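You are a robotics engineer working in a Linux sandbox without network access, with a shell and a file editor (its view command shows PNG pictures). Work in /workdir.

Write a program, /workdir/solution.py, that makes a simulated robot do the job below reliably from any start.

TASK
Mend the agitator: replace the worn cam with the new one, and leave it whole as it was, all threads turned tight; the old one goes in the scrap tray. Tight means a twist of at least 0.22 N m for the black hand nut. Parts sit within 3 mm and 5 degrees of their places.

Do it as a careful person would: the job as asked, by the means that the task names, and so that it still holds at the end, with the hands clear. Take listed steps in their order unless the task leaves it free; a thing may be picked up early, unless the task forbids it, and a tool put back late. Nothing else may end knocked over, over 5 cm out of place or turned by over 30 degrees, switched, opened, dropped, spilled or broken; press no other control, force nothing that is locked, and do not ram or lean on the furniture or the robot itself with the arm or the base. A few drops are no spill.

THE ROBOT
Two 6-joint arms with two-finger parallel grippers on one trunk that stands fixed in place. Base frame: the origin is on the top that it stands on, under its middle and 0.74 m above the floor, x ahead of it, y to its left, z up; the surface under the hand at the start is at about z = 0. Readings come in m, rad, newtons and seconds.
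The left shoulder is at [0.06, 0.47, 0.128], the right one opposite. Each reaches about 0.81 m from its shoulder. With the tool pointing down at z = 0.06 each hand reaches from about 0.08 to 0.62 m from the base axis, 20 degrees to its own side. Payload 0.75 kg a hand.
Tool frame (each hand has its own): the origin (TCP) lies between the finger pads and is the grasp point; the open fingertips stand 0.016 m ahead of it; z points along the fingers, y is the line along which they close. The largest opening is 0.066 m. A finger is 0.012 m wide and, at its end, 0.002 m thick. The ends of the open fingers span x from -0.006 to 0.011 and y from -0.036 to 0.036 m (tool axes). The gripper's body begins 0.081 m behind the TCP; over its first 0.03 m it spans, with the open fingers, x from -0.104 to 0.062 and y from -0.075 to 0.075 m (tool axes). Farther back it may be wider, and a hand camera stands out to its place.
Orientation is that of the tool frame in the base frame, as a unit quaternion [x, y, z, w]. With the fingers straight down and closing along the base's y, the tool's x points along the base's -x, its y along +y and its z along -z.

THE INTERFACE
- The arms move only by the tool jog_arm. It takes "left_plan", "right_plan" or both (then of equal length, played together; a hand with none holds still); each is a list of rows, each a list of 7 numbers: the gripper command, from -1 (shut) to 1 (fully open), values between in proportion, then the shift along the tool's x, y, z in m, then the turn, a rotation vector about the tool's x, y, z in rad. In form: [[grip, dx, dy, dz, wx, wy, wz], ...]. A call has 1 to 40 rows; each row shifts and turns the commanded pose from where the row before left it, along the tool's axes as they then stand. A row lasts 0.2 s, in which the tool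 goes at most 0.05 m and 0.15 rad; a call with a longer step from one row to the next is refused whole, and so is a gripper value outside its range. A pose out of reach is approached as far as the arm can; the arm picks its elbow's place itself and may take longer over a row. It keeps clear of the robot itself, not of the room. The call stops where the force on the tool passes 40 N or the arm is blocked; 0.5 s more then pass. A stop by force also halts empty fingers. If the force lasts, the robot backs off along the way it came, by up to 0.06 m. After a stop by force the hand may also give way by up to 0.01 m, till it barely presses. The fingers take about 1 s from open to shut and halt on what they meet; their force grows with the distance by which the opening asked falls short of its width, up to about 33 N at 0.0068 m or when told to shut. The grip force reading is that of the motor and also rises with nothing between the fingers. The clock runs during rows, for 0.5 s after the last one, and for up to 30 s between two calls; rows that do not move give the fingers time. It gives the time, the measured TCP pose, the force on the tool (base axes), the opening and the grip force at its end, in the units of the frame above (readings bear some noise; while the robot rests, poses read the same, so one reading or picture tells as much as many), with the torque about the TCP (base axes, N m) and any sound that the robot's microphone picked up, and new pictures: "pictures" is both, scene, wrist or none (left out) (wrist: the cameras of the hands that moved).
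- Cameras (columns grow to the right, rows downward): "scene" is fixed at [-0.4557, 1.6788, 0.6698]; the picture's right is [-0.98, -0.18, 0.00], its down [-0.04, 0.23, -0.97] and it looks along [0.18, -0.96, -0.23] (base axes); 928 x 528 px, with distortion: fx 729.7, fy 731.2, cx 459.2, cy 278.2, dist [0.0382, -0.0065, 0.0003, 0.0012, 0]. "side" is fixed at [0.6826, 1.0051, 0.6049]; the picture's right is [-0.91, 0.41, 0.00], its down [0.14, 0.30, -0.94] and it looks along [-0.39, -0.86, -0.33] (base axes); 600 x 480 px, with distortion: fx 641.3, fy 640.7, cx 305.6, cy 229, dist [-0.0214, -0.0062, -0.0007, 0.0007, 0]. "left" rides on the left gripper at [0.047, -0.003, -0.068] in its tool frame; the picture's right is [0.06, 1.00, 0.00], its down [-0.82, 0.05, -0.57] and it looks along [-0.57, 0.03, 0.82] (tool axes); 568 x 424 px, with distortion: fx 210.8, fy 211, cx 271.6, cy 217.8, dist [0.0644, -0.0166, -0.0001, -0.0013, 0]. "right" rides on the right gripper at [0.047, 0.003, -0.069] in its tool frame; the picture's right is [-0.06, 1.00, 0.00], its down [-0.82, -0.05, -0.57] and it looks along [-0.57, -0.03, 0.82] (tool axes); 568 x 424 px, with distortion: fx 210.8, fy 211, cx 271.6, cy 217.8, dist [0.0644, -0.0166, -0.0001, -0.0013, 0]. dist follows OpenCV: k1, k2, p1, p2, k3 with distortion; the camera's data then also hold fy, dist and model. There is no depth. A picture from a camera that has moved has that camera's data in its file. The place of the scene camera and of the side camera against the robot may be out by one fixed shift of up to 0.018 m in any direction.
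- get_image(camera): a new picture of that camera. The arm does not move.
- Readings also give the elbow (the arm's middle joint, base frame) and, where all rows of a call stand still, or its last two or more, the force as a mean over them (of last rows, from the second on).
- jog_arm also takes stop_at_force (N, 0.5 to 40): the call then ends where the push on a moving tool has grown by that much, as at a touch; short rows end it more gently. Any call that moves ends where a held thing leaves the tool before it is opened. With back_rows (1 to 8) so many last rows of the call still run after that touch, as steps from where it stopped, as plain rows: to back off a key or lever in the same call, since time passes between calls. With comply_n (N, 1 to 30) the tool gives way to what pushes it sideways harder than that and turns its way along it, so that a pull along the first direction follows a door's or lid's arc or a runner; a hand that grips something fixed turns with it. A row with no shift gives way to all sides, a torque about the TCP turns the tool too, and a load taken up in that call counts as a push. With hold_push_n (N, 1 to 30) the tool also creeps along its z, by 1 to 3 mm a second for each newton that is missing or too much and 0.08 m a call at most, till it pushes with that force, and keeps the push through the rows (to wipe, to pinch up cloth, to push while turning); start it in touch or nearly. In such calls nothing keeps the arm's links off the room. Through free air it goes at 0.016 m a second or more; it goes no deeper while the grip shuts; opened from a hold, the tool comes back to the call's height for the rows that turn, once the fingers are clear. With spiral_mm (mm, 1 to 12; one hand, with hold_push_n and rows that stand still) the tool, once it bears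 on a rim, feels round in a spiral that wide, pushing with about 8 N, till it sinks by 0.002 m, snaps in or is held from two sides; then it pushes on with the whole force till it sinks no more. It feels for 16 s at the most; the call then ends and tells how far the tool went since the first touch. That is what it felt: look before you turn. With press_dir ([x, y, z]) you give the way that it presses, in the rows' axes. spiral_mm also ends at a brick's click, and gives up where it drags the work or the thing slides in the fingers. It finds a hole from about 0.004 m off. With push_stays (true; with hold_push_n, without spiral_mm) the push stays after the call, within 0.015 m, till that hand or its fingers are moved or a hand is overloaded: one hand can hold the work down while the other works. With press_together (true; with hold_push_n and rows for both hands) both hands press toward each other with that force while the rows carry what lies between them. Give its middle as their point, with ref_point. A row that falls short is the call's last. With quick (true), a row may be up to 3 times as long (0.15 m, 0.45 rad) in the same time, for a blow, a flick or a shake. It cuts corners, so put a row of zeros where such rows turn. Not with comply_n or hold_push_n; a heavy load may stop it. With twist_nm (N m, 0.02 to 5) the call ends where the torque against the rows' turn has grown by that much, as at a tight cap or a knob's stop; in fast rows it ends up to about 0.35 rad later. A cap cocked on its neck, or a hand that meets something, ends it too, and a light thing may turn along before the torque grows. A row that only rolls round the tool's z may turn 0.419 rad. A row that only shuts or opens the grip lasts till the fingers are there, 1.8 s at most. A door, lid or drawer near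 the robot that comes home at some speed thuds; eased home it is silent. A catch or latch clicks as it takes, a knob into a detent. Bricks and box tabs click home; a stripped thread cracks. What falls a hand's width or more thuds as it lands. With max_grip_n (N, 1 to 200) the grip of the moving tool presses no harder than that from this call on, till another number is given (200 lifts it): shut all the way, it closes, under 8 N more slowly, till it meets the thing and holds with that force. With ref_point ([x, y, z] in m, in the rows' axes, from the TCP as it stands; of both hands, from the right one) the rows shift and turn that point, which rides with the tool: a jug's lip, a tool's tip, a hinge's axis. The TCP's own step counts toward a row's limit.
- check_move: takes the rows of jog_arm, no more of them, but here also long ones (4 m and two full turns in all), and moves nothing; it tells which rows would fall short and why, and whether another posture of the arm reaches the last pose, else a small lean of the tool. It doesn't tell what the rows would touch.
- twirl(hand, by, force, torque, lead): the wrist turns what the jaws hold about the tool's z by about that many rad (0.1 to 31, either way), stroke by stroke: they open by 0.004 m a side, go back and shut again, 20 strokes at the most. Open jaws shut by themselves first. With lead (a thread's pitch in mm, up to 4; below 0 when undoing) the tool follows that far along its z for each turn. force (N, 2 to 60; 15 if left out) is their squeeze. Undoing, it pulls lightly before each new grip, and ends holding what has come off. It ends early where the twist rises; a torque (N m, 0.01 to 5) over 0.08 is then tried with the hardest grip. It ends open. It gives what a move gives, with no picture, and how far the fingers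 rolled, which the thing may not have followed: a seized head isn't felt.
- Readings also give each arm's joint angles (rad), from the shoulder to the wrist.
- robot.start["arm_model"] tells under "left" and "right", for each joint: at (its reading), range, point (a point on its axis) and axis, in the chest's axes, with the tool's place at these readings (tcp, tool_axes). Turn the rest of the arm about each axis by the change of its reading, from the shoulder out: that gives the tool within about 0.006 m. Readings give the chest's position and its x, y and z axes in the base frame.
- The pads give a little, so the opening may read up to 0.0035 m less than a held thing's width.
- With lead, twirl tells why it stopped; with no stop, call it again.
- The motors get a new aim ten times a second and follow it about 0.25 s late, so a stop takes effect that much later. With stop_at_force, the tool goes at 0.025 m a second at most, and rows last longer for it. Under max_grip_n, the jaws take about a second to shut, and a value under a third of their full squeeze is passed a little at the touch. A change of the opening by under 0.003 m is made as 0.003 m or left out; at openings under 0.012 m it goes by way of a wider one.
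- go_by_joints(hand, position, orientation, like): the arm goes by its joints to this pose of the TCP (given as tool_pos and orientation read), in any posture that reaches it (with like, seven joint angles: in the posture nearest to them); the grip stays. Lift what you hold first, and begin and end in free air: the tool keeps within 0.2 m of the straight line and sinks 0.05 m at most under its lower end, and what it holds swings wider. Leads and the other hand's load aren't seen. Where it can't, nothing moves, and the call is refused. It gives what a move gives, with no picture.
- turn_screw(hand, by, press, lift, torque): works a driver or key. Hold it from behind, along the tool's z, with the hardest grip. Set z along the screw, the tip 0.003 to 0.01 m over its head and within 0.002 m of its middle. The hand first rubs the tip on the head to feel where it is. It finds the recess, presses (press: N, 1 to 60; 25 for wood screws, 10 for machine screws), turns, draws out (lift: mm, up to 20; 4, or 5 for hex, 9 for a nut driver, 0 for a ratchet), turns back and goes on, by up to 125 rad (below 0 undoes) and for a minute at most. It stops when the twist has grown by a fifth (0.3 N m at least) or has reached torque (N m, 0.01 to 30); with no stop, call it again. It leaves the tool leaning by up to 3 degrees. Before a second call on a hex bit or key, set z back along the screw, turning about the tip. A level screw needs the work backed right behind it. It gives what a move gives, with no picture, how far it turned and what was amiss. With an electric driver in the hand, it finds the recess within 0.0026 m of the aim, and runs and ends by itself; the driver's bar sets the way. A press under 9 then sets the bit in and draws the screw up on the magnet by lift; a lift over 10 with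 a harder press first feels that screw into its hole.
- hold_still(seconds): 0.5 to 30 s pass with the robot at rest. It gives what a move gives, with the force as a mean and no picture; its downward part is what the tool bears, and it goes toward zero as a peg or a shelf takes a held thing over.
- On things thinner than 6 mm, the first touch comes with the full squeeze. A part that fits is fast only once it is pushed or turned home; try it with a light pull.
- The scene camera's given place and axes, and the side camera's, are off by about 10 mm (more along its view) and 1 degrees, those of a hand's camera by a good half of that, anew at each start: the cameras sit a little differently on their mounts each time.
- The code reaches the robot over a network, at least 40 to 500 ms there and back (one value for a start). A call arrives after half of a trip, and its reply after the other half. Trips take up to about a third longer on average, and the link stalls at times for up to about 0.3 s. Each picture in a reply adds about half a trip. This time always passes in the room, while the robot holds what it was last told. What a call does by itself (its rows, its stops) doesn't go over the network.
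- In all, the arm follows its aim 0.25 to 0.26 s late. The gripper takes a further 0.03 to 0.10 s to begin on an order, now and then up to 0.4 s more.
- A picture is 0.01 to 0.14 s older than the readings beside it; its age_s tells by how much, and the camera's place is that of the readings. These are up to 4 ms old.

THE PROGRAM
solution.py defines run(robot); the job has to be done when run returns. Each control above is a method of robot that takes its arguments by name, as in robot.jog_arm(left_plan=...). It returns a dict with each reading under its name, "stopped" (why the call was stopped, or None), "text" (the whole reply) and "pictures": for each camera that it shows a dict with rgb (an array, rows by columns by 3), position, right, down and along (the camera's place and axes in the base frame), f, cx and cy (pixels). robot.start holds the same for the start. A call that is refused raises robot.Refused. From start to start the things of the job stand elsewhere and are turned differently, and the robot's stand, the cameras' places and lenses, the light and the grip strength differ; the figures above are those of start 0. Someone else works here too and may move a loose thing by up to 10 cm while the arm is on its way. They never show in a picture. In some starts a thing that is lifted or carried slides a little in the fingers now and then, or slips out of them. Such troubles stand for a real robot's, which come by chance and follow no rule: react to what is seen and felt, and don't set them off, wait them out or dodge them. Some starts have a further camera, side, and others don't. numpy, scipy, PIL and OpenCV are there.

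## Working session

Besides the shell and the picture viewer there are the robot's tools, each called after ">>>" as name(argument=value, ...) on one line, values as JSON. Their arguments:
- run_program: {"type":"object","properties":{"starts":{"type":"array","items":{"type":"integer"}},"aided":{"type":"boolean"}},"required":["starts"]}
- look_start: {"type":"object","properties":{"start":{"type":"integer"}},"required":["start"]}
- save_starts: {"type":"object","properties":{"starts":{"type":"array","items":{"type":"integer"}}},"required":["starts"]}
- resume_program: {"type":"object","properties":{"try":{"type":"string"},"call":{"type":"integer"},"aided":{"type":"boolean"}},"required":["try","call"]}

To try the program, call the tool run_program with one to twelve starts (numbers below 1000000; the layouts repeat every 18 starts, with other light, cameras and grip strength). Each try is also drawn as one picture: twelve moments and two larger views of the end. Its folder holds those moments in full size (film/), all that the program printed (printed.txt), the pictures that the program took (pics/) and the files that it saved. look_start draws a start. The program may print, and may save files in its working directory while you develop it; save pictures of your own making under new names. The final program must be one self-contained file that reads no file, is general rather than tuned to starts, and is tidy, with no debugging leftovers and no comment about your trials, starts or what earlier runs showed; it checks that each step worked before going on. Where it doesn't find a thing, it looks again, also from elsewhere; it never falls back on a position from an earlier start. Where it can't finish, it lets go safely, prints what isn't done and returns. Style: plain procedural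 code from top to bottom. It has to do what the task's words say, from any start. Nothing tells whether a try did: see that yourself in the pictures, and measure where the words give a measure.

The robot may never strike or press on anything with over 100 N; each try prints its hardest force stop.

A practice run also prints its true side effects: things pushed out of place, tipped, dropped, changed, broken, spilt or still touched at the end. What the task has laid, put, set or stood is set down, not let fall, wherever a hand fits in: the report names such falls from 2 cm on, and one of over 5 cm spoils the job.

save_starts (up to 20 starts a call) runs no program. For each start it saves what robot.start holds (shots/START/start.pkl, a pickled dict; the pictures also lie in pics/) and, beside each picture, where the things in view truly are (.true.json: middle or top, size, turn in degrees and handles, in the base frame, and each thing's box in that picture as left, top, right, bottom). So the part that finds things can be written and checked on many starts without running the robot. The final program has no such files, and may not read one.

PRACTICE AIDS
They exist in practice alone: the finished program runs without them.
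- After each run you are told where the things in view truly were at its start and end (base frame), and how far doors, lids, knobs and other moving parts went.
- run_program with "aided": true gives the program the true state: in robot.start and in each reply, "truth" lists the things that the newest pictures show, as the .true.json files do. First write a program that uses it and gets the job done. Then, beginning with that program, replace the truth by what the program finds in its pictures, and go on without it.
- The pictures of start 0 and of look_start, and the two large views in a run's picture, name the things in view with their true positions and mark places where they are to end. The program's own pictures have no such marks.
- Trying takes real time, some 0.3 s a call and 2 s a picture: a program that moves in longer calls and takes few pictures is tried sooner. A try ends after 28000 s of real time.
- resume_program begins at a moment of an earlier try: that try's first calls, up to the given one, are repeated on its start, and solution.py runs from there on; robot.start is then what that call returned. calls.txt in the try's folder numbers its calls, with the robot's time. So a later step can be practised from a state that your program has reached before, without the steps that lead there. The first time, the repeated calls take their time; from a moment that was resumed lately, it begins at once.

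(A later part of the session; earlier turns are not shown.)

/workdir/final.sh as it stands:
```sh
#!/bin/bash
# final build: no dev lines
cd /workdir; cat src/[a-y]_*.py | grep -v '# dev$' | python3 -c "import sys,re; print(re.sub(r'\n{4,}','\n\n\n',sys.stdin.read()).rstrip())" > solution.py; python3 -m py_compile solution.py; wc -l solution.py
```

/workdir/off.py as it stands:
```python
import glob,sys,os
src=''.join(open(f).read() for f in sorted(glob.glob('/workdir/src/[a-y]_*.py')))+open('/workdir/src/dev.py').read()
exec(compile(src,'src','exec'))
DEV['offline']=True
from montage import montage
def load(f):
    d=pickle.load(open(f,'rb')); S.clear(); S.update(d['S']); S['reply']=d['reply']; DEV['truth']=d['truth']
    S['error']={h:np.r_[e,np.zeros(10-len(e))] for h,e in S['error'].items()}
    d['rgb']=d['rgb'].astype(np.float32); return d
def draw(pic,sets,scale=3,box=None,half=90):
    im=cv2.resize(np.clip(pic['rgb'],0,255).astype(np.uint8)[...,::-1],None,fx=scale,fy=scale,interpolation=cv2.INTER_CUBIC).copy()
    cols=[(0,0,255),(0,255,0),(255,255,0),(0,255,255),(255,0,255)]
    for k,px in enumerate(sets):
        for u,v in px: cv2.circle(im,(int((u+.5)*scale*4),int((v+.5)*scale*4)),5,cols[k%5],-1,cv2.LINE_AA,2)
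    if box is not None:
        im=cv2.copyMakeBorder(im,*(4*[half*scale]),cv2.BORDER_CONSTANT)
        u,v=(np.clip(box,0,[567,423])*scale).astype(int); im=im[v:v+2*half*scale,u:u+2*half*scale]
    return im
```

```bash
cd /workdir && grep -vE "creep|settle|set down|base yaw" runs/040_start157/dbg.txt | awk -F'[][ ]' '$2>=345 && $2<=395' | cut -c1-260 | head -50
```

```text
[345 511s] held new cam [-0.93  0.27 25.07] [ 0.47 -0.47] 0.662 86 [ 62.83 117.98  72.34]
[347 517s]    >> jog_arm {} ['heard: thud']
[348 518s] DROPPED new cam
[348 518s] TROUBLE lift_again left new cam dropped
[360 536s] see new cam None new cam:[87, 335, 21] y-116 t90
[362 538s] see new cam None new cam:[87, 335, 21] y-116 t90
[364 541s] see new cam None new cam:[87, 335, 21] y-116 t90
[366 545s] see new cam None new cam:[87, 335, 21] y-116 t90
[368 549s] see new cam (array([ 99.46, 334.37,  18.83]), array([-0.9 ,  0.44, -0.01]), np.float64(0.51), 71, array([162.21, 193.33, 157.7 ], dtype=float32)) new cam:[87, 335, 21] y-116 t90
[370 552s] see new cam (array([ 98.36, 336.64,  20.97]), array([-0.9 ,  0.43, -0.04]), np.float64(0.76), 56, array([148.94, 185.22, 147.28], dtype=float32)) new cam:[87, 335, 21] y-116 t90
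[372 554s] spots [[133. 209.   0.]
[373 554s]    >> check_move {} ['left hand would fall short: row 1, 2 (row 1: joint 5 at its end (1 is at the shoulder); short by 0.013 m and 0.227 rad; no clear posture reaches the last pose from here)']
[374 554s]    >> check_move {} ["left hand would fall short: row 2 (row 2: the arm would meet the robot's body; short by 0.069 m and 0.0 rad; no clear posture reaches the last pose from here)"]
[375 554s]    >> check_move {} ["left hand would fall short: row 2 (row 2: the arm would meet the robot's body; short by 0.07 m and 0.0 rad; no clear posture reaches the last pose from here)"]
[376 554s]    >> check_move {} ["left hand would fall short: row 2 (row 2: the arm would meet the robot's body; short by 0.07 m and 0.0 rad; no clear posture reaches the last pose from here)"]
[377 554s]    >> check_move {} ["left hand would fall short: row 2 (row 2: the arm would meet the robot's body; short by 0.072 m and 0.0 rad; no clear posture reaches the last pose from here)"]
[378 554s]    >> check_move {} ["left hand would fall short: row 2 (row 2: the arm would meet the robot's body; short by 0.072 m and 0.0 rad; no clear posture reaches the last pose from here)"]
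[379 554s]    >> check_move {} ["left hand would fall short: row 2 (row 2: the arm would meet the robot's body; short by 0.074 m and 0.0 rad; no clear posture reaches the last pose from here)"]
[380 554s]    >> check_move {} ["left hand would fall short: row 2 (row 2: the arm would meet the robot's body; short by 0.071 m and 0.0 rad; no clear posture reaches the last pose from here)"]
[381 554s]    >> check_move {} ["left hand would fall short: row 2 (row 2: the arm would meet the robot's body; short by 0.075 m and 0.0 rad; no clear posture reaches the last pose from here)"]
[382 554s]    >> check_move {} ["left hand would fall short: row 2 (row 2: the arm would meet the robot's body; short by 0.074 m and 0.0 rad; no clear posture reaches the last pose from here)"]
[383 554s]    >> check_move {} ["left hand would fall short: row 2 (row 2: the arm would meet the robot's body; short by 0.069 m and 0.0 rad; no clear posture reaches the last pose from here; it does with the tool turned by [0.419, -0.192, -0.227] rad about th
[384 554s]    >> check_move {} ["left hand would fall short: row 2 (row 2: the arm would meet the robot's body; short by 0.075 m and 0.0 rad; no clear posture reaches the last pose from here)"]
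[385 554s]    >> check_move {} ["left hand would fall short: row 2 (row 2: the arm would meet the robot's body; short by 0.074 m and 0.0 rad; no clear posture reaches the last pose from here)"]
[386 554s]    >> check_move {} ["left hand would fall short: row 2 (row 2: the arm would meet the robot's body; short by 0.074 m and 0.0 rad; no clear posture reaches the last pose from here)"]
[387 554s]    >> check_move {} ["left hand would fall short: row 2 (row 2: the arm would meet the robot's body; short by 0.072 m and 0.0 rad; no clear posture reaches the last pose from here)"]
[388 554s]    >> check_move {} ["left hand would fall short: row 2 (row 2: the arm would meet the robot's body; short by 0.076 m and 0.0 rad; no clear posture reaches the last pose from here)"]
[389 554s]    >> check_move {} ["left hand would fall short: row 2 (row 2: the arm would meet the robot's body; short by 0.072 m and 0.0 rad; no clear posture reaches the last pose from here)"]
[390 554s]    >> check_move {} ["left hand would fall short: row 2 (row 2: the arm would meet the robot's body; short by 0.074 m and 0.0 rad; no clear posture reaches the last pose from here)"]
[391 554s]    >> check_move {} ["left hand would fall short: row 2 (row 2: the arm would meet the robot's body; short by 0.071 m and 0.0 rad; no clear posture reaches the last pose from here)"]
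[392 554s]    >> check_move {} ["left hand would fall short: row 2 (row 2: the arm would meet the robot's body; short by 0.069 m and 0.0 rad; no clear posture reaches the last pose from here)"]
[392 554s] TROUBLE lift_again left new cam there is no room for the hand at the new cam
```

```bash
cd /workdir && ./final.sh && python3 lint.py; cp solution.py final_041.py; rm -rf src_041; cp -r src src_041; df -h /workdir | tail -1; rm -f runs/040_start*/p*.pkl runs/040_start*/p*.fit
```

```text
1864 solution.py
unused top: ['run']
  long take_fallen 33
set_up unused {'name'}    
inspect unused {'name'}    
long lines []
[]
["# Three straight edges of a finger's outline, as pairs of points in tool axes, for a shut hand.", '# Round things as (radius, foot, top, bore), at their heights in the whole agitator.', '# A dog of the new cam: how far it reaches out, by the angle from its middle.', '# ---------------------------------------------------------------- small geometry', '# ---------------------------------------------------------------- the arms', '# ---------------------------------------------------------------- the hand cameras', '# ---------------------------------------------------------------- fitting round things to a picture', '# ---------------------------------------------------------------- looking round', '# ---------------------------------------------------------------- careful moves along an axis', '# ---------------------------------------------------------------- room for the hand', '# The open hand and the wrist as balls: x, y, z in tool axes, and radius. The fingertips come first.', '# ---------------------------------------------------------------- taking and leaving parts', '# ---------------------------------------------------------------- parts that have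 fallen', '# ---------------------------------------------------------------- the nut and the cap', '# ---------------------------------------------------------------- the helping hand', '# ---------------------------------------------------------------- the job']
/dev/vda        252G   15G   67G  18% /
```

>>> run_program(starts=[224,225,226,227,228,229,230,231,232,233,234,235])

```text
start 224: the program ran to its end; ended at 746 s after 597 calls; force stops 0; side effects: none; picture: runs/041_start224/film.png
truly, at the start (base frame, m): agitator base middle [0.196, -0.047, 0.096], turned -101.0 degrees; agitator auger middle [0.196, -0.047, 0.09], turned -101.0 degrees; new cam middle [0.245, 0.235, 0.016], turned -90.0 degrees; thrust ring middle [0.196, -0.047, 0.153], turned -101.0 degrees; black hand nut middle [0.196, -0.047, 0.169], turned -101.0 degrees; blue softener cap middle [0.196, -0.047, 0.201], turned -101.0 degrees; worn cam middle [0.196, -0.047, 0.136], turned -101.0 degrees; scrap tray top [0.26, -0.335, 0.005], turned -83.0 degrees; scrap tray middle [0.26, -0.335, 0.015], turned -83.0 degrees; agitator leaflet middle [0.489, -0.09, 0.133], turned -92.0 degrees; spares tray middle [0.265, 0.19, 0.007], turned -90.0 degrees
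truly, at the end (base frame, m): agitator base middle [0.199, -0.053, 0.096], turned -102.0 degrees; agitator auger middle [0.199, -0.053, 0.09], turned -104.0 degrees; new cam middle [0.199, -0.053, 0.136], turned -106.0 degrees; thrust ring middle [0.199, -0.053, 0.153], turned -107.0 degrees; black hand nut middle [0.199, -0.053, 0.169], turned -119.0 degrees; blue softener cap middle [0.199, -0.053, 0.201], turned -103.0 degrees; worn cam middle [0.261, -0.334, 0.016], turned -135.0 degrees; scrap tray top [0.26, -0.335, 0.005], turned -83.0 degrees; scrap tray middle [0.26, -0.335, 0.015], turned -83.0 degrees; spares tray middle [0.265, 0.19, 0.007], turned -90.0 degrees; agitator leaflet middle [0.489, -0.09, 0.133], turned -92.0 degrees
The nut is tight, at a twist of 0.60 N m.
The agitator is mended, and the worn cam lies in the scrap tray.

start 225: the program ran to its end; ended at 879 s after 675 calls; force stops 0; side effects: none; picture: runs/041_start225/film.png
truly, at the start (base frame, m): agitator base middle [0.2, -0.002, 0.096], turned -108.0 degrees; agitator auger middle [0.2, -0.002, 0.09], turned -108.0 degrees; new cam middle [0.295, 0.285, 0.016], turned -90.0 degrees; thrust ring middle [0.2, -0.002, 0.153], turned -108.0 degrees; black hand nut middle [0.2, -0.002, 0.169], turned -108.0 degrees; blue softener cap middle [0.2, -0.002, 0.201], turned -108.0 degrees; worn cam middle [0.2, -0.002, 0.136], turned -108.0 degrees; scrap tray top [0.278, -0.26, 0.005], turned -75.0 degrees; spares tray middle [0.315, 0.24, 0.007], turned -90.0 degrees; scrap tray middle [0.278, -0.26, 0.015], turned -75.0 degrees; agitator leaflet middle [0.537, -0.052, 0.133], turned -88.0 degrees
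truly, at the end (base frame, m): agitator base middle [0.205, -0.012, 0.096], turned -108.0 degrees; agitator auger middle [0.206, -0.012, 0.09], turned -103.0 degrees; new cam middle [0.206, -0.012, 0.136], turned -106.0 degrees; thrust ring middle [0.205, -0.012, 0.153], turned -122.0 degrees; black hand nut middle [0.205, -0.012, 0.169], turned -135.0 degrees; blue softener cap middle [0.205, -0.012, 0.201], turned -112.0 degrees; worn cam middle [0.281, -0.258, 0.016], turned -134.0 degrees; scrap tray top [0.278, -0.26, 0.005], turned -75.0 degrees; scrap tray middle [0.278, -0.26, 0.015], turned -75.0 degrees; spares tray middle [0.315, 0.24, 0.007], turned -90.0 degrees
The nut is tight, at a twist of 0.54 N m.
The agitator is mended, and the worn cam lies in the scrap tray.

start 226: the program ran to its end; ended at 718 s after 575 calls; force stops 0; side effects: none; picture: runs/041_start226/film.png
truly, at the start (base frame, m): agitator base middle [0.182, -0.044, 0.096], turned -118.0 degrees; agitator auger middle [0.182, -0.044, 0.09], turned -118.0 degrees; new cam middle [0.295, 0.285, 0.016], turned -90.0 degrees; thrust ring middle [0.182, -0.044, 0.153], turned -118.0 degrees; black hand nut middle [0.182, -0.044, 0.169], turned -118.0 degrees; blue softener cap middle [0.182, -0.044, 0.201], turned -118.0 degrees; worn cam middle [0.182, -0.044, 0.136], turned -118.0 degrees; scrap tray top [0.307, -0.264, 0.005], turned -102.0 degrees; scrap tray middle [0.307, -0.264, 0.015], turned -102.0 degrees; spares tray middle [0.315, 0.24, 0.007], turned -90.0 degrees; agitator leaflet middle [0.54, -0.032, 0.133], turned -89.0 degrees
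truly, at the end (base frame, m): agitator base middle [0.19, -0.047, 0.096], turned -118.0 degrees; agitator auger middle [0.191, -0.048, 0.09], turned -118.0 degrees; new cam middle [0.191, -0.048, 0.136], turned -119.0 degrees; thrust ring middle [0.19, -0.047, 0.153], turned -100.0 degrees; black hand nut middle [0.19, -0.047, 0.169], turned -136.0 degrees; blue softener cap middle [0.19, -0.047, 0.201], turned -111.0 degrees; worn cam middle [0.309, -0.267, 0.016], turned -152.0 degrees; scrap tray top [0.307, -0.264, 0.005], turned -102.0 degrees; scrap tray middle [0.307, -0.264, 0.015], turned -102.0 degrees; spares tray middle [0.315, 0.24, 0.007], turned -90.0 degrees
The nut is tight, at a twist of 0.50 N m.
The agitator is mended, and the worn cam lies in the scrap tray.

start 227: the program ran to its end; ended at 763 s after 666 calls; force stops 0; side effects: none; picture: runs/041_start227/film.png
truly, at the start (base frame, m): agitator base middle [0.204, -0.049, 0.096], turned -84.0 degrees; agitator auger middle [0.204, -0.049, 0.09], turned -84.0 degrees; new cam middle [0.195, 0.285, 0.016], turned -90.0 degrees; thrust ring middle [0.204, -0.049, 0.153], turned -84.0 degrees; black hand nut middle [0.204, -0.049, 0.169], turned -84.0 degrees; blue softener cap middle [0.204, -0.049, 0.201], turned -84.0 degrees; worn cam middle [0.204, -0.049, 0.136], turned -84.0 degrees; scrap tray top [0.215, -0.27, 0.005], turned -76.0 degrees; agitator leaflet middle [0.415, -0.05, 0.133], turned -90.0 degrees; scrap tray middle [0.215, -0.27, 0.015], turned -76.0 degrees; spares tray middle [0.215, 0.24, 0.007], turned -90.0 degrees
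truly, at the end (base frame, m): agitator base middle [0.206, -0.059, 0.096], turned -84.0 degrees; agitator auger middle [0.206, -0.06, 0.09], turned -83.0 degrees; new cam middle [0.206, -0.06, 0.136], turned -83.0 degrees; thrust ring middle [0.206, -0.059, 0.153], turned -110.0 degrees; black hand nut middle [0.206, -0.059, 0.169], turned -165.0 degrees; blue softener cap middle [0.206, -0.059, 0.201], turned -80.0 degrees; worn cam middle [0.217, -0.268, 0.016], turned -103.0 degrees; scrap tray top [0.215, -0.27, 0.005], turned -76.0 degrees; scrap tray middle [0.215, -0.27, 0.015], turned -76.0 degrees; spares tray middle [0.215, 0.24, 0.007], turned -90.0 degrees; agitator leaflet middle [0.415, -0.05, 0.133], turned -90.0 degrees
The nut is tight, at a twist of 0.68 N m.
The agitator is mended, and the worn cam lies in the scrap tray.

start 228: the program ran to its end; ended at 734 s after 585 calls; force stops 0; side effects: none; picture: runs/041_start228/film.png
truly, at the start (base frame, m): agitator base middle [0.189, -0.028, 0.096], turned -109.0 degrees; agitator auger middle [0.189, -0.028, 0.09], turned -109.0 degrees; new cam middle [0.195, 0.285, 0.016], turned -90.0 degrees; thrust ring middle [0.189, -0.028, 0.153], turned -109.0 degrees; black hand nut middle [0.189, -0.028, 0.169], turned -109.0 degrees; blue softener cap middle [0.189, -0.028, 0.201], turned -109.0 degrees; worn cam middle [0.189, -0.028, 0.136], turned -109.0 degrees; scrap tray top [0.204, -0.257, 0.005], turned -109.0 degrees; agitator leaflet middle [0.421, -0.015, 0.133], turned -92.0 degrees; scrap tray middle [0.204, -0.257, 0.015], turned -109.0 degrees; spares tray middle [0.215, 0.24, 0.007], turned -90.0 degrees
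truly, at the end (base frame, m): agitator base middle [0.191, -0.038, 0.096], turned -107.0 degrees; agitator auger middle [0.191, -0.038, 0.09], turned -103.0 degrees; new cam middle [0.191, -0.038, 0.136], turned -105.0 degrees; thrust ring middle [0.191, -0.038, 0.153], turned -107.0 degrees; black hand nut middle [0.191, -0.038, 0.169], turned -167.0 degrees; blue softener cap middle [0.191, -0.038, 0.201], turned -107.0 degrees; worn cam middle [0.205, -0.257, 0.016], turned -113.0 degrees; scrap tray top [0.204, -0.257, 0.005], turned -109.0 degrees; scrap tray middle [0.204, -0.257, 0.015], turned -109.0 degrees; spares tray middle [0.215, 0.24, 0.007], turned -90.0 degrees; agitator leaflet middle [0.421, -0.015, 0.133], turned -92.0 degrees
The nut is tight, at a twist of 0.57 N m.
The agitator is mended, and the worn cam lies in the scrap tray.

start 229: the program ran to its end; ended at 781 s after 608 calls; force stops 0; side effects: none; picture: runs/041_start229/film.png
truly, at the start (base frame, m): agitator base middle [0.26, 0.025, 0.096], turned -89.0 degrees; agitator auger middle [0.26, 0.025, 0.09], turned -89.0 degrees; new cam middle [0.245, 0.335, 0.016], turned -90.0 degrees; thrust ring middle [0.26, 0.025, 0.153], turned -89.0 degrees; black hand nut middle [0.26, 0.025, 0.169], turned -89.0 degrees; blue softener cap middle [0.26, 0.025, 0.201], turned -89.0 degrees; worn cam middle [0.26, 0.025, 0.136], turned -89.0 degrees; scrap tray top [0.245, -0.17, 0.005], turned -110.0 degrees; agitator leaflet middle [0.485, 0.007, 0.133], turned -88.0 degrees; spares tray middle [0.265, 0.29, 0.007], turned -90.0 degrees; scrap tray middle [0.245, -0.17, 0.015], turned -110.0 degrees
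truly, at the end (base frame, m): agitator base middle [0.261, 0.037, 0.096], turned -88.0 degrees; agitator auger middle [0.261, 0.038, 0.09], turned -85.0 degrees; new cam middle [0.261, 0.038, 0.136], turned -87.0 degrees; thrust ring middle [0.261, 0.037, 0.153], turned -90.0 degrees; black hand nut middle [0.261, 0.037, 0.169], turned -127.0 degrees; blue softener cap middle [0.261, 0.037, 0.201], turned -89.0 degrees; worn cam middle [0.239, -0.177, 0.016], turned -96.0 degrees; scrap tray top [0.245, -0.17, 0.005], turned -110.0 degrees; spares tray middle [0.265, 0.29, 0.007], turned -90.0 degrees; scrap tray middle [0.245, -0.17, 0.015], turned -110.0 degrees
The nut is tight, at a twist of 0.59 N m.
The agitator is mended, and the worn cam lies in the scrap tray.

start 230: the program ran to its end; ended at 795 s after 649 calls; force stops 0; side effects: none; picture: runs/041_start230/film.png
truly, at the start (base frame, m): agitator base middle [0.199, -0.01, 0.096], turned -123.0 degrees; agitator auger middle [0.199, -0.01, 0.09], turned -123.0 degrees; new cam middle [0.295, 0.285, 0.016], turned -90.0 degrees; thrust ring middle [0.199, -0.01, 0.153], turned -123.0 degrees; black hand nut middle [0.199, -0.01, 0.169], turned -123.0 degrees; blue softener cap middle [0.199, -0.01, 0.201], turned -123.0 degrees; worn cam middle [0.199, -0.01, 0.136], turned -123.0 degrees; scrap tray top [0.285, -0.279, 0.005], turned -87.0 degrees; scrap tray middle [0.285, -0.279, 0.015], turned -87.0 degrees; spares tray middle [0.315, 0.24, 0.007], turned -90.0 degrees; agitator leaflet middle [0.526, -0.024, 0.133], turned -89.0 degrees
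truly, at the end (base frame, m): agitator base middle [0.204, -0.027, 0.096], turned -120.0 degrees; agitator auger middle [0.204, -0.027, 0.09], turned -119.0 degrees; new cam middle [0.203, -0.027, 0.136], turned -120.0 degrees; thrust ring middle [0.203, -0.027, 0.153], turned -137.0 degrees; black hand nut middle [0.204, -0.027, 0.169], turned 165.0 degrees; blue softener cap middle [0.204, -0.027, 0.201], turned -109.0 degrees; worn cam middle [0.287, -0.28, 0.016], turned -155.0 degrees; scrap tray top [0.285, -0.279, 0.005], turned -87.0 degrees; scrap tray middle [0.285, -0.279, 0.015], turned -87.0 degrees; spares tray middle [0.315, 0.24, 0.007], turned -90.0 degrees
The nut is tight, at a twist of 0.59 N m.
Trying again because there is no room for the hand at the cap.
The agitator is mended, and the worn cam lies in the scrap tray.

start 231: the program ran to its end; ended at 715 s after 566 calls; force stops 0; side effects: none; picture: runs/041_start231/film.png
truly, at the start (base frame, m): agitator base middle [0.23, -0.024, 0.096], turned -139.0 degrees; agitator auger middle [0.23, -0.024, 0.09], turned -139.0 degrees; new cam middle [0.295, 0.285, 0.016], turned -90.0 degrees; thrust ring middle [0.23, -0.024, 0.153], turned -139.0 degrees; black hand nut middle [0.23, -0.024, 0.169], turned -139.0 degrees; blue softener cap middle [0.23, -0.024, 0.201], turned -139.0 degrees; worn cam middle [0.23, -0.024, 0.136], turned -139.0 degrees; scrap tray top [0.293, -0.264, 0.005], turned -67.0 degrees; spares tray middle [0.315, 0.24, 0.007], turned -90.0 degrees; scrap tray middle [0.293, -0.264, 0.015], turned -67.0 degrees; agitator leaflet middle [0.527, -0.047, 0.133], turned -93.0 degrees
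truly, at the end (base frame, m): agitator base middle [0.233, -0.032, 0.096], turned -139.0 degrees; agitator auger middle [0.233, -0.032, 0.09], turned -139.0 degrees; new cam middle [0.233, -0.032, 0.136], turned -141.0 degrees; thrust ring middle [0.233, -0.032, 0.153], turned -173.0 degrees; black hand nut middle [0.233, -0.032, 0.169], turned -174.0 degrees; blue softener cap middle [0.233, -0.032, 0.201], turned -141.0 degrees; worn cam middle [0.293, -0.262, 0.016], turned -167.0 degrees; scrap tray top [0.293, -0.264, 0.005], turned -67.0 degrees; scrap tray middle [0.293, -0.264, 0.015], turned -67.0 degrees; spares tray middle [0.315, 0.24, 0.007], turned -90.0 degrees
The nut is tight, at a twist of 0.47 N m.
The agitator is mended, and the worn cam lies in the scrap tray.

start 232: the program ran to its end; ended at 795 s after 597 calls; force stops 0; side effects: none; picture: runs/041_start232/film.png
truly, at the start (base frame, m): agitator base middle [0.207, 0.004, 0.096], turned -108.0 degrees; agitator auger middle [0.207, 0.004, 0.09], turned -108.0 degrees; new cam middle [0.195, 0.285, 0.016], turned -90.0 degrees; thrust ring middle [0.207, 0.004, 0.153], turned -108.0 degrees; black hand nut middle [0.207, 0.004, 0.169], turned -108.0 degrees; blue softener cap middle [0.207, 0.004, 0.201], turned -108.0 degrees; worn cam middle [0.207, 0.004, 0.136], turned -108.0 degrees; scrap tray top [0.191, -0.283, 0.005], turned -77.0 degrees; agitator leaflet middle [0.442, -0.02, 0.133], turned -90.0 degrees; spares tray middle [0.215, 0.24, 0.007], turned -90.0 degrees; scrap tray middle [0.191, -0.283, 0.015], turned -77.0 degrees
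truly, at the end (base frame, m): agitator base middle [0.212, 0.009, 0.096], turned -108.0 degrees; agitator auger middle [0.212, 0.009, 0.09], turned -109.0 degrees; new cam middle [0.212, 0.009, 0.136], turned -102.0 degrees; thrust ring middle [0.212, 0.009, 0.153], turned -108.0 degrees; black hand nut middle [0.212, 0.009, 0.169], turned -164.0 degrees; blue softener cap middle [0.212, 0.009, 0.201], turned -106.0 degrees; worn cam middle [0.192, -0.279, 0.016], turned -116.0 degrees; scrap tray top [0.191, -0.283, 0.005], turned -77.0 degrees; scrap tray middle [0.191, -0.283, 0.015], turned -77.0 degrees; spares tray middle [0.215, 0.24, 0.007], turned -90.0 degrees; agitator leaflet middle [0.442, -0.02, 0.133], turned -90.0 degrees
The nut is tight, at a twist of 0.53 N m.
The agitator is mended, and the worn cam lies in the scrap tray.

start 233: the program ran to its end; ended at 1033 s after 709 calls; force stops 0; side effects: none; picture: runs/041_start233/film.png
truly, at the start (base frame, m): agitator base middle [0.251, 0.017, 0.096], turned -82.0 degrees; agitator auger middle [0.251, 0.017, 0.09], turned -82.0 degrees; new cam middle [0.295, 0.285, 0.016], turned -90.0 degrees; thrust ring middle [0.251, 0.017, 0.153], turned -82.0 degrees; black hand nut middle [0.251, 0.017, 0.169], turned -82.0 degrees; blue softener cap middle [0.251, 0.017, 0.201], turned -82.0 degrees; worn cam middle [0.251, 0.017, 0.136], turned -82.0 degrees; scrap tray top [0.277, -0.258, 0.005], turned -99.0 degrees; scrap tray middle [0.277, -0.258, 0.015], turned -99.0 degrees; spares tray middle [0.315, 0.24, 0.007], turned -90.0 degrees; agitator leaflet middle [0.542, -0.018, 0.133], turned -89.0 degrees
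truly, at the end (base frame, m): agitator base middle [0.257, 0.028, 0.096], turned -82.0 degrees; agitator auger middle [0.257, 0.028, 0.09], turned -84.0 degrees; new cam middle [0.257, 0.028, 0.136], turned -87.0 degrees; thrust ring middle [0.257, 0.028, 0.153], turned -85.0 degrees; black hand nut middle [0.257, 0.028, 0.169], turned 126.0 degrees; blue softener cap middle [0.257, 0.028, 0.201], turned -82.0 degrees; worn cam middle [0.276, -0.258, 0.016], turned -104.0 degrees; scrap tray top [0.277, -0.258, 0.005], turned -99.0 degrees; scrap tray middle [0.277, -0.258, 0.015], turned -99.0 degrees; spares tray middle [0.315, 0.24, 0.007], turned -90.0 degrees
Trying again because there is no room for the hand at the nut.
The nut is tight, at a twist of 0.49 N m.
The agitator is mended, and the worn cam lies in the scrap tray.

start 234: the program ran to its end; ended at 999 s after 783 calls; force stops 0; side effects: none; picture: runs/041_start234/film.png
truly, at the start (base frame, m): agitator base middle [0.218, -0.028, 0.096], turned -53.0 degrees; agitator auger middle [0.218, -0.028, 0.09], turned -53.0 degrees; new cam middle [0.295, 0.285, 0.016], turned -90.0 degrees; thrust ring middle [0.218, -0.028, 0.153], turned -53.0 degrees; black hand nut middle [0.218, -0.028, 0.169], turned -53.0 degrees; blue softener cap middle [0.218, -0.028, 0.201], turned -53.0 degrees; worn cam middle [0.218, -0.028, 0.136], turned -53.0 degrees; scrap tray top [0.308, -0.278, 0.005], turned -115.0 degrees; spares tray middle [0.315, 0.24, 0.007], turned -90.0 degrees; scrap tray middle [0.308, -0.278, 0.015], turned -115.0 degrees; agitator leaflet middle [0.53, -0.021, 0.133], turned -95.0 degrees
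truly, at the end (base frame, m): agitator base middle [0.224, -0.044, 0.096], turned -51.0 degrees; agitator auger middle [0.224, -0.043, 0.09], turned -49.0 degrees; new cam middle [0.223, -0.043, 0.136], turned -136.0 degrees; thrust ring middle [0.224, -0.043, 0.153], turned -80.0 degrees; black hand nut middle [0.224, -0.044, 0.169], turned -94.0 degrees; blue softener cap middle [0.224, -0.044, 0.201], turned -54.0 degrees; worn cam middle [0.311, -0.275, 0.016], turned -87.0 degrees; scrap tray top [0.308, -0.278, 0.005], turned -115.0 degrees; scrap tray middle [0.308, -0.278, 0.015], turned -115.0 degrees; spares tray middle [0.315, 0.24, 0.007], turned -90.0 degrees
Trying again because there is no room for the hand at the nut.
The nut is tight, at a twist of 0.71 N m.
The agitator is mended, and the worn cam lies in the scrap tray.

start 235: the program ran to its end; ended at 1080 s after 706 calls; force stops 0; side effects: none; picture: runs/041_start235/film.png
truly, at the start (base frame, m): agitator base middle [0.243, 0.013, 0.096], turned -105.0 degrees; agitator auger middle [0.243, 0.013, 0.09], turned -105.0 degrees; new cam middle [0.295, 0.285, 0.016], turned -90.0 degrees; thrust ring middle [0.243, 0.013, 0.153], turned -105.0 degrees; black hand nut middle [0.243, 0.013, 0.169], turned -105.0 degrees; blue softener cap middle [0.243, 0.013, 0.201], turned -105.0 degrees; worn cam middle [0.243, 0.013, 0.136], turned -105.0 degrees; scrap tray top [0.286, -0.235, 0.005], turned -90.0 degrees; scrap tray middle [0.286, -0.235, 0.015], turned -90.0 degrees; spares tray middle [0.315, 0.24, 0.007], turned -90.0 degrees; agitator leaflet middle [0.541, -0.028, 0.133], turned -91.0 degrees
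truly, at the end (base frame, m): agitator base middle [0.249, 0.022, 0.096], turned -105.0 degrees; agitator auger middle [0.249, 0.022, 0.09], turned -104.0 degrees; new cam middle [0.249, 0.022, 0.136], turned -101.0 degrees; thrust ring middle [0.249, 0.022, 0.153], turned -140.0 degrees; black hand nut middle [0.249, 0.022, 0.169], turned -143.0 degrees; blue softener cap middle [0.249, 0.022, 0.201], turned -103.0 degrees; worn cam middle [0.287, -0.236, 0.016], turned -121.0 degrees; scrap tray top [0.286, -0.235, 0.005], turned -90.0 degrees; scrap tray middle [0.286, -0.235, 0.015], turned -90.0 degrees; spares tray middle [0.315, 0.24, 0.007], turned -90.0 degrees
Trying again because there is no room for the hand at the ring.
The nut is tight, at a twist of 0.47 N m.
The agitator is mended, and the worn cam lies in the scrap tray.
```

```bash
cd /workdir; for s in 230 233 234 235 224 231; do echo "== $s"; grep -n check_move runs/041_start$s/calls.txt | cut -d: -f2 | tr '\n' ';'; echo; done; ls runs/041_start233 runs/041_start233/pics | head -30; cat t36.py; sed -n 95,180p src/c_survey.py
```

```text
== 230
59 71.7 s check_move;133 183.5 s check_move;170 222.7 s check_move;218 273.5 s check_move;241 302.8 s check_move;361 428.1 s check_move;422 488.9 s check_move;522 644.4 s check_move;548 674.2 s check_move;564 692.2 s check_move;576 706.1 s check_move;597 735.1 s check_move;
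== 233
59 85.2 s check_move;135 215.6 s check_move;173 264.7 s check_move;227 339.6 s check_move;246 365.2 s check_move;406 565.4 s check_move;463 635.1 s check_move;491 675.7 s check_move;506 700.6 s check_move;518 717.8 s check_move;539 752.8 s check_move;656 954.9 s check_move;
== 234
61 75.6 s check_move;136 192.6 s check_move;176 237.2 s check_move;225 291.5 s check_move;248 322.5 s check_move;467 564.2 s check_move;524 624.3 s check_move;552 658.7 s check_move;567 678.7 s check_move;579 693.5 s check_move;600 723.6 s check_move;729 931.2 s check_move;
== 235
58 88.8 s check_move;124 214.8 s check_move;161 266.2 s check_move;212 341.4 s check_move;231 368.8 s check_move;237 378.9 s check_move;394 581.8 s check_move;422 625.4 s check_move;438 651.4 s check_move;450 669.2 s check_move;471 706.2 s check_move;534 788.9 s check_move;649 995.1 s check_move;
== 224
59 72.5 s check_move;136 189.6 s check_move;176 233.8 s check_move;227 288.1 s check_move;250 319.0 s check_move;255 325.2 s check_move;383 463.7 s check_move;443 523.2 s check_move;547 685.7 s check_move;
== 231
58 72.1 s check_move;128 185.0 s check_move;165 225.7 s check_move;213 278.2 s check_move;236 308.7 s check_move;357 438.7 s check_move;414 495.9 s check_move;519 658.7 s check_move;
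runs/041_start233:
calls.txt
film
film.png
pics
printed.txt
solution.py

runs/041_start233/pics:
000_left.json
000_left.png
000_right.json
000_right.png
000_scene.json
000_scene.png
000_side.json
000_side.png
005_left.json
005_left.png
007_left.json
007_left.png
009_left.json
009_left.png
012_left.json
012_left.png
014_left.json
014_left.png
018_right.json
018_right.png
020_right.json
exec(open('off.py').read())
import json
from PIL import Image
note=lambda *a: None
dev_fit=lambda *a: None
def from_png(ready, f):
    S.clear(); S.update(pickle.load(open(ready+'/ready_24.pkl','rb'))[0])
    S['reply']=pickle.load(open(ready+'/p010.pkl','rb'))['reply']
    hand=f.split('_')[-1][:-4]; raw=json.load(open(f[:-4]+'.json')); raw['rgb']=np.array(Image.open(f).convert('RGB'))
    pic=take_in(hand,raw)
    S['reply'][hand+'_joint angles']=np.insert(inverse(hand,*pic['read']),2,0)
    return take_in(hand,raw)
if __name__=='__main__':
  for k in '091 094 592 594 600 602 604 609 611 613 615 617 733 735 737 742'.split():
    pic=from_png('runs/035_start222',f'runs/034_start222/pics/{k}_left.png')
    near=np.array([.155,.24,0])
    out=[]
    for fit in (find_part(pic,'cap',near,.05), find_part(pic,'cap',near,.05,lean=.15), find_fallen(pic,'cap',near,.05)):
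        out.append('%-46s'%('-' if not fit else '%s %s %.2f %d'%(np.round(fit['position']*1e3),np.round(np.degrees(fit['axes'][:2,2])),fit['share'],fit['count'])))
    print(k,*out)

def room_in(mask):
    """How far each point of a map is from the edge of the mask."""
    return cv2.distanceTransform(np.pad(mask, 1).astype(np.uint8), cv2.DIST_L2, 5)[1:-1, 1:-1] * MAP_STEP


def free_spots(hand):
    """Places on the bare table with room for a part and for the hand: near the agitator, off the arm's foot."""
    spots = []
    for x, y, least in ((0.04, 0.23, 0.06), (0.28, 0.42, 0.06), (0.08, 0.25, 0.05), (0.3, 0.3, 0.05)):
        centre = np.array([x, y * SIDE[hand], 0.0])
        move(hand, view_pose(hand, centre, 0.05, 0.3))
        points, bare, _ = table_map(photo(hand), centre, 0.0)
        way = np.linalg.norm(points - S['stack'][hand]['position'], axis=2)
        reach = reach_to(hand, points)
        good = ((room_in(bare) > least) & (way > 0.16) & (np.linalg.norm(points, axis=2) > 0.18)
                & (reach > 0.17) & (reach < 0.42) & (points[..., 0] > -0.03))
        while good.any() and len(spots) < 3:
            spots.append(points[good][np.argmin((way + 3 * np.maximum(0.22 - reach, 0))[good])])
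            good &= np.linalg.norm(points - spots[-1], axis=2) > 0.07
        if spots:
            note('spots', np.array(spots) * 1e3)  # dev
            return spots
    raise Trouble('there is no free place on the table')


def tray_in(pic, near):
    """The middle of the scrap tray's floor: the deepest point of a dark patch of the tray's width."""
    points, bare, dark = table_map(pic, near, 0.02)
    dark = cv2.morphologyEx(dark.astype(np.uint8), cv2.MORPH_CLOSE, np.ones((5, 5)))
    room = room_in(binary_fill_holes(dark))
    room[np.linalg.norm(points - S['stack'][pic['hand']]['position'], axis=2) < 0.12] = 0
    for _, _, patch in blobs(room > 0.045, 1):
        deepest = room[patch].max()
        centre = points[patch & (room > deepest - 0.004)].mean(0)
        away = np.linalg.norm(points - centre, axis=2)
        if deepest < 0.075 and bare[np.abs(away - 0.105) < 0.01].mean() > 0.25 and dark[away < 0.05].mean() > 0.5:
            return at_height(centre, TRAY_FLOOR)
    return None


def look_for_tray(hand):
    for x, y in ((0.26, 0.27), (0.16, 0.25), (0.36, 0.22), (0.32, 0.4)):
        centre = np.array([x, y * SIDE[hand], 0.0])
        move(hand, view_pose(hand, centre, 0.08, 0.3))
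        tray = tray_in(photo(hand), centre)
        if tray is not None:
            note('tray', tray * 1e3, tr('scrap'))  # dev
            return tray
    raise Trouble('the scrap tray was not found')


def crowding(pic, fit):
    """What lies close beside a part, as a complex number: its size tells how much, half its angle which way."""
    points, bare, _ = table_map(pic, middle_of(fit), 0.0)
    way = (points - middle_of(fit)) @ [1, 1j, 0]
    beside = (np.abs(way) > 0.034) & (np.abs(way) < 0.05)
    return np.mean((in_view(pic, points[beside], fit) & ~bare[beside]) * np.exp(2j * np.angle(way[beside])))


def see_part(hand, name, near, span, find=find_part):
    """Look from where the hand is for a part that stands about."""
    pic = photo(hand)
    fit = find(pic, name, near, span)
    note('see', name, fit and (middle_of(fit) * 1e3, fit['axes'][:, 2], round(fit['share'], 2), fit['count'], fit['colour']), tr(name))  # dev
    return fit and dict(fit, dogs=dog_angle(pic, fit), pic=pic)


def look_for_part(hand, name, find=find_part):
    """Find a part where it was last seen, else on this hand's side of the table. Two views have to agree."""
    foot = S['stack'][hand]['position']
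    places = [S['place'][name]] if name in S['place'] else []
    places += [np.array([x, y * SIDE[hand], 0.0]) for x, y in ((0.25, 0.28), (0.08, 0.22), (0.3, 0.42), (0.02, 0.33))]
    places += [foot + [x, y * SIDE[hand], 0.0] for x, y in ((0.0, 0.14), (0.12, 0.1), (-0.1, 0.06), (0.0, -0.08))]
    for near in places:
        move(hand, view_pose(hand, near, 0.02, 0.26))
        first = see_part(hand, name, at_height(near, 0.0), 0.16, find)
        if first:
            move(hand, view_pose(hand, middle_of(first), 0.06, 0.235))
            fit = see_part(hand, name, at_height(middle_of(first), 0.0), 0.04, find)
            if fit and np.linalg.norm((middle_of(fit) - middle_of(first))[:2]) < 0.012:
                S['place'][name] = at_height(middle_of(fit), 0.0)
                return fit
    raise Trouble(f'the {name} was not found')
```

View /workdir/runs/041_start233/film.png

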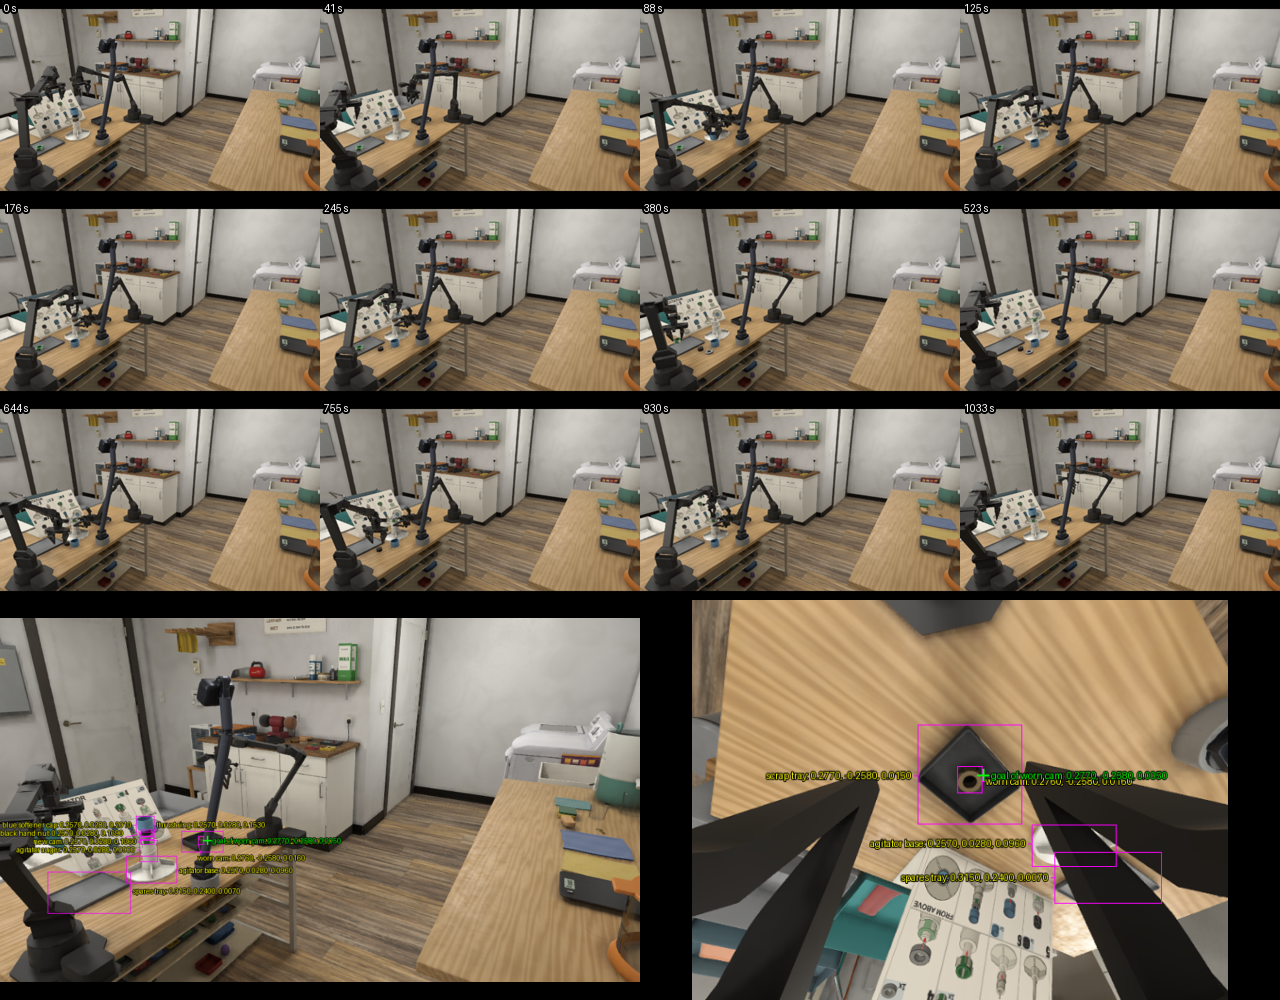

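```bash
cd /workdir && grep -n "def gets_down_to" -A16 src/a_base.py; cat montage.py; for s in 233 234 235 230; do ls runs/041_start$s/pics | grep png | tr '\n' ' ' | sed 's/_left.png/L/g; s/_right.png/R/g'; echo; done
```

```text
257:def gets_down_to(hand, position, axes):
258-    """Whether the arm can come down to a true pose, with some room to spare, without meeting its own foot."""
259-    spare = 0.008 * (UP + heading(bearing(hand, position)))
260-    (p0, R0), (p, R) = read_pose(hand), as_read(hand, position - spare, axes)
261-    above = at_height(p, max(p0[2], p[2] + 0.05))
262-    rows = [np.r_[(above - p0) @ R0, rotvec(R0.T @ R)], np.r_[(p - above) @ R, 0, 0, 0]]
263-    plan = [[S['grip'][hand], *row.tolist()] for row in rows]
264-    return 'fall short' not in call('check_move', **{hand + '_plan': plan})['text']
265-
266-
267-def shift(hand, vector, step=0.02, **options):
268-    p, R = pose(hand)
269-    return move(hand, (p + vector, R), step=step, **options)
270-
271-
272-def settle(hand, position, axes):
273-    """Come to a true pose in spite of the joints' friction.
import sys,cv2,numpy as np
def montage(files,out,cols=3,scale=1.0,crop=None,label=True):
    ims=[]
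    for f in files:
        im=cv2.imread(f) if isinstance(f,str) else f
        if crop: im=im[crop[1]:crop[3],crop[0]:crop[2]]
        im=cv2.resize(im,None,fx=scale,fy=scale,interpolation=cv2.INTER_CUBIC if scale>1 else cv2.INTER_AREA)
        if label and isinstance(f,str): cv2.putText(im,f[-30:],(3,12),0,0.4,(0,255,255),1)
        ims.append(im)
    h=max(i.shape[0] for i in ims); w=max(i.shape[1] for i in ims)
    rows=(len(ims)+cols-1)//cols
    M=np.zeros((rows*h,cols*w,3),np.uint8)
    for k,i in enumerate(ims): M[k//cols*h:k//cols*h+i.shape[0],k%cols*w:k%cols*w+i.shape[1]]=i
    cv2.imwrite(out,M)
if __name__=='__main__':
    montage(sys.argv[4:],sys.argv[1],int(sys.argv[2]),float(sys.argv[3]))
000L 000R 000_scene.png 000_side.png 005L 007L 009L 012L 014L 018R 020R 023R 025R 027R 031R 046L 048L 053L 071L 081L 085L 088L 093L 163L 172L 176L 178L 182L 205L 214L 222R 224R 226R 232R 261R 263R 272R 274R 277L 280L 282L 284L 288L 298L 300L 305L 307L 346L 349L 350L 352L 358L 385L 387L 388L 390L 395L 422L 424L 425L 429R 441L 442L 446L 448L 450L 452L 456L 466L 468L 472L 474L 502L 505L 507L 509L 511L 518L 520L 522L 529L 530L 536L 538L 540L 547L 566L 569L 573R 584L 586L 588L 590L 596L 606L 608L 613L 617L 619L 703L 706L 708L 710L 712L 718L 727L 729L 735L 738L 759L 766L 
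000L 000R 000_scene.png 000_side.png 005L 007L 009L 012L 014L 018R 020R 023R 025R 027R 031L 046R 049R 054R 072R 082R 086R 088R 094R 162R 171R 174R 177R 182R 206R 215R 218R 220R 222R 227R 256R 259R 267R 269R 277L 279L 281L 283L 289L 298L 300L 306L 308L 346L 349R 350R 352R 357R 387R 389R 390R 392R 396R 425R 427R 428R 431L 444R 445R 452R 457R 485R 487R 488R 491L 503R 504R 507R 509R 511R 513R 518R 528R 530R 535R 563R 566R 568R 570R 572R 578R 580R 582R 590R 591R 597R 599R 601R 607R 627R 629R 633L 645R 647R 649R 651R 656R 665R 667R 671R 673R 700R 775R 778R 780R 782R 785R 791R 801R 803R 807R 810R 833R 840R 
000L 000R 000_scene.png 000_side.png 005L 007L 010L 012L 014L 019R 021R 023R 026R 028R 032R 047L 049L 054L 071L 081L 085L 088L 094L 152L 161L 164L 166L 172L 193L 202L 210R 212R 214R 218R 246R 248R 257R 259R 262L 264L 267L 269L 275L 281L 291L 293L 298L 335L 339L 340L 342L 346L 374L 376L 377L 379L 384L 412L 414L 415L 418R 430L 431L 434L 436L 438L 440L 447L 449L 451L 458L 459L 466L 468L 470L 477L 497L 499L 503R 515L 517L 519L 521L 527L 538L 540L 544L 546L 577L 580L 582L 584L 586L 591L 601L 603L 608L 612L 696L 699L 701L 704L 706L 711L 721L 723L 727L 729L 731L 734L 757L 764L 
000L 000R 000_scene.png 000_side.png 005L 007L 009L 012L 014L 018R 020R 022R 025R 027R 031L 045R 047R 054R 070R 079R 083R 085R 090R 158R 167R 170R 173R 177R 198R 207R 211R 213R 215R 219R 248R 250R 259R 261R 269L 271L 273L 275L 280L 290L 292L 296L 335L 338R 339R 341R 346R 373R 375R 376R 379L 391R 392R 395R 397R 399R 401R 408R 418R 420R 425R 427R 456R 459R 461R 463R 465R 469R 478R 481R 485R 561R 564R 566R 568R 570R 574R 576R 578R 586R 587R 593R 595R 597R 602R 624R 626R 630L 642R 644R 646R 648R 652R 661R 663R 667R 669R 671R 694R 701R 
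```

```bash
cd /workdir && python3 montage.py m.png 3 0.75 runs/041_start233/pics/{172,505,507}_left.png runs/041_start235/pics/{202,434,436}_left.png runs/041_start230/pics/{079,574,576}_right.png runs/041_start234/pics/{171,578,580}_right.png; sed -n 455,466p runs/041_start233/calls.txt | tr '\n' ';'; grep -h "check_move" runs/040_start*/dbg.txt | grep -v "meet the robot" | cut -c1-260 | head -20
```

```text
455 626.0 s jog_arm;456 626.3 s get_image;457 629.6 s jog_arm;458 629.9 s get_image;459 632.5 s jog_arm;460 632.8 s get_image;461 634.3 s jog_arm;462 634.6 s get_image;463 635.1 s check_move;464 637.3 s jog_arm;465 639.5 s jog_arm;466 641.7 s jog_arm;[269 395s]    >> check_move {} ['left hand would fall short: row 1 (row 1: joint 5 at its end (1 is at the shoulder); short by 0.018 m and 0.14 rad; another posture of the arm reaches the last pose)']
[310 453s]    >> check_move {} ['left hand would fall short: row 1 (row 1: joint 5 at its end (1 is at the shoulder); short by 0.018 m and 0.14 rad; another posture of the arm reaches the last pose)']
[263 352s]    >> check_move {} ['left hand would fall short: row 1 (row 1: joint 5 at its end (1 is at the shoulder); short by 0.035 m and 0.227 rad; another posture of the arm reaches the last pose)']
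[81 112s]    >> check_move {} ['right hand would fall short: row 1 (row 1: joint 5 at its end (1 is at the shoulder); short by 0.01 m and 0.052 rad; another posture of the arm reaches the last pose)']
[112 161s]    >> check_move {} ['right hand would fall short: row 1 (row 1: joint 5 at its end (1 is at the shoulder); short by 0.025 m and 0.157 rad; another posture of the arm reaches the last pose)']
[209 302s]    >> check_move {} ['right hand would fall short: row 1 (row 1: joint 5 at its end (1 is at the shoulder); short by 0.011 m and 0.105 rad; another posture of the arm reaches the last pose)']
[210 302s]    >> check_move {} ['right hand would fall short: row 1 (row 1: joint 5 at its end (1 is at the shoulder); short by 0.009 m and 0.105 rad; another posture of the arm reaches the last pose)']
[211 302s]    >> check_move {} ['right hand would fall short: row 1 (row 1: joint 5 at its end (1 is at the shoulder); short by 0.01 m and 0.105 rad; another posture of the arm reaches the last pose)']
[108 172s]    >> check_move {} ['left hand would fall short: row 1, 2 (row 1: joint 5 at its end (1 is at the shoulder); short by 0.065 m and 0.244 rad; another posture of the arm reaches the last pose)']
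[109 172s]    >> check_move {} ['left hand would fall short: row 1, 2 (row 1: joint 5 at its end (1 is at the shoulder); short by 0.062 m and 0.209 rad; another posture of the arm reaches the last pose)']
[157 236s]    >> check_move {} ['left hand would fall short: row 1 (row 1: joint 5 at its end (1 is at the shoulder); short by 0.033 m and 0.175 rad; another posture of the arm reaches the last pose)']
[158 236s]    >> check_move {} ['left hand would fall short: row 1 (row 1: joint 5 at its end (1 is at the shoulder); short by 0.031 m and 0.209 rad; another posture of the arm reaches the last pose)']
[159 236s]    >> check_move {} ['left hand would fall short: row 1 (row 1: joint 5 at its end (1 is at the shoulder); short by 0.025 m and 0.209 rad; another posture of the arm reaches the last pose)']
[160 236s]    >> check_move {} ['left hand would fall short: row 1 (row 1: joint 5 at its end (1 is at the shoulder); short by 0.03 m and 0.157 rad; another posture of the arm reaches the last pose)']
[161 236s]    >> check_move {} ['left hand would fall short: row 1 (row 1: joint 5 at its end (1 is at the shoulder); short by 0.009 m and 0.087 rad; another posture of the arm reaches the last pose)']
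[373 554s]    >> check_move {} ['left hand would fall short: row 1, 2 (row 1: joint 5 at its end (1 is at the shoulder); short by 0.013 m and 0.227 rad; no clear posture reaches the last pose from here)']
[408 584s]    >> check_move {} ['left hand would fall short: row 1, 2 (row 1: joint 5 at its end (1 is at the shoulder); short by 0.013 m and 0.209 rad; no clear posture reaches the last pose from here)']
[443 614s]    >> check_move {} ['left hand would fall short: row 1, 2 (row 1: joint 5 at its end (1 is at the shoulder); short by 0.013 m and 0.227 rad; no clear posture reaches the last pose from here)']
[478 644s]    >> check_move {} ['left hand would fall short: row 1, 2 (row 1: joint 5 at its end (1 is at the shoulder); short by 0.012 m and 0.192 rad; no clear posture reaches the last pose from here)']
[513 674s]    >> check_move {} ['left hand would fall short: row 1, 2 (row 1: joint 5 at its end (1 is at the shoulder); short by 0.012 m and 0.192 rad; no clear posture reaches the last pose from here)']
```

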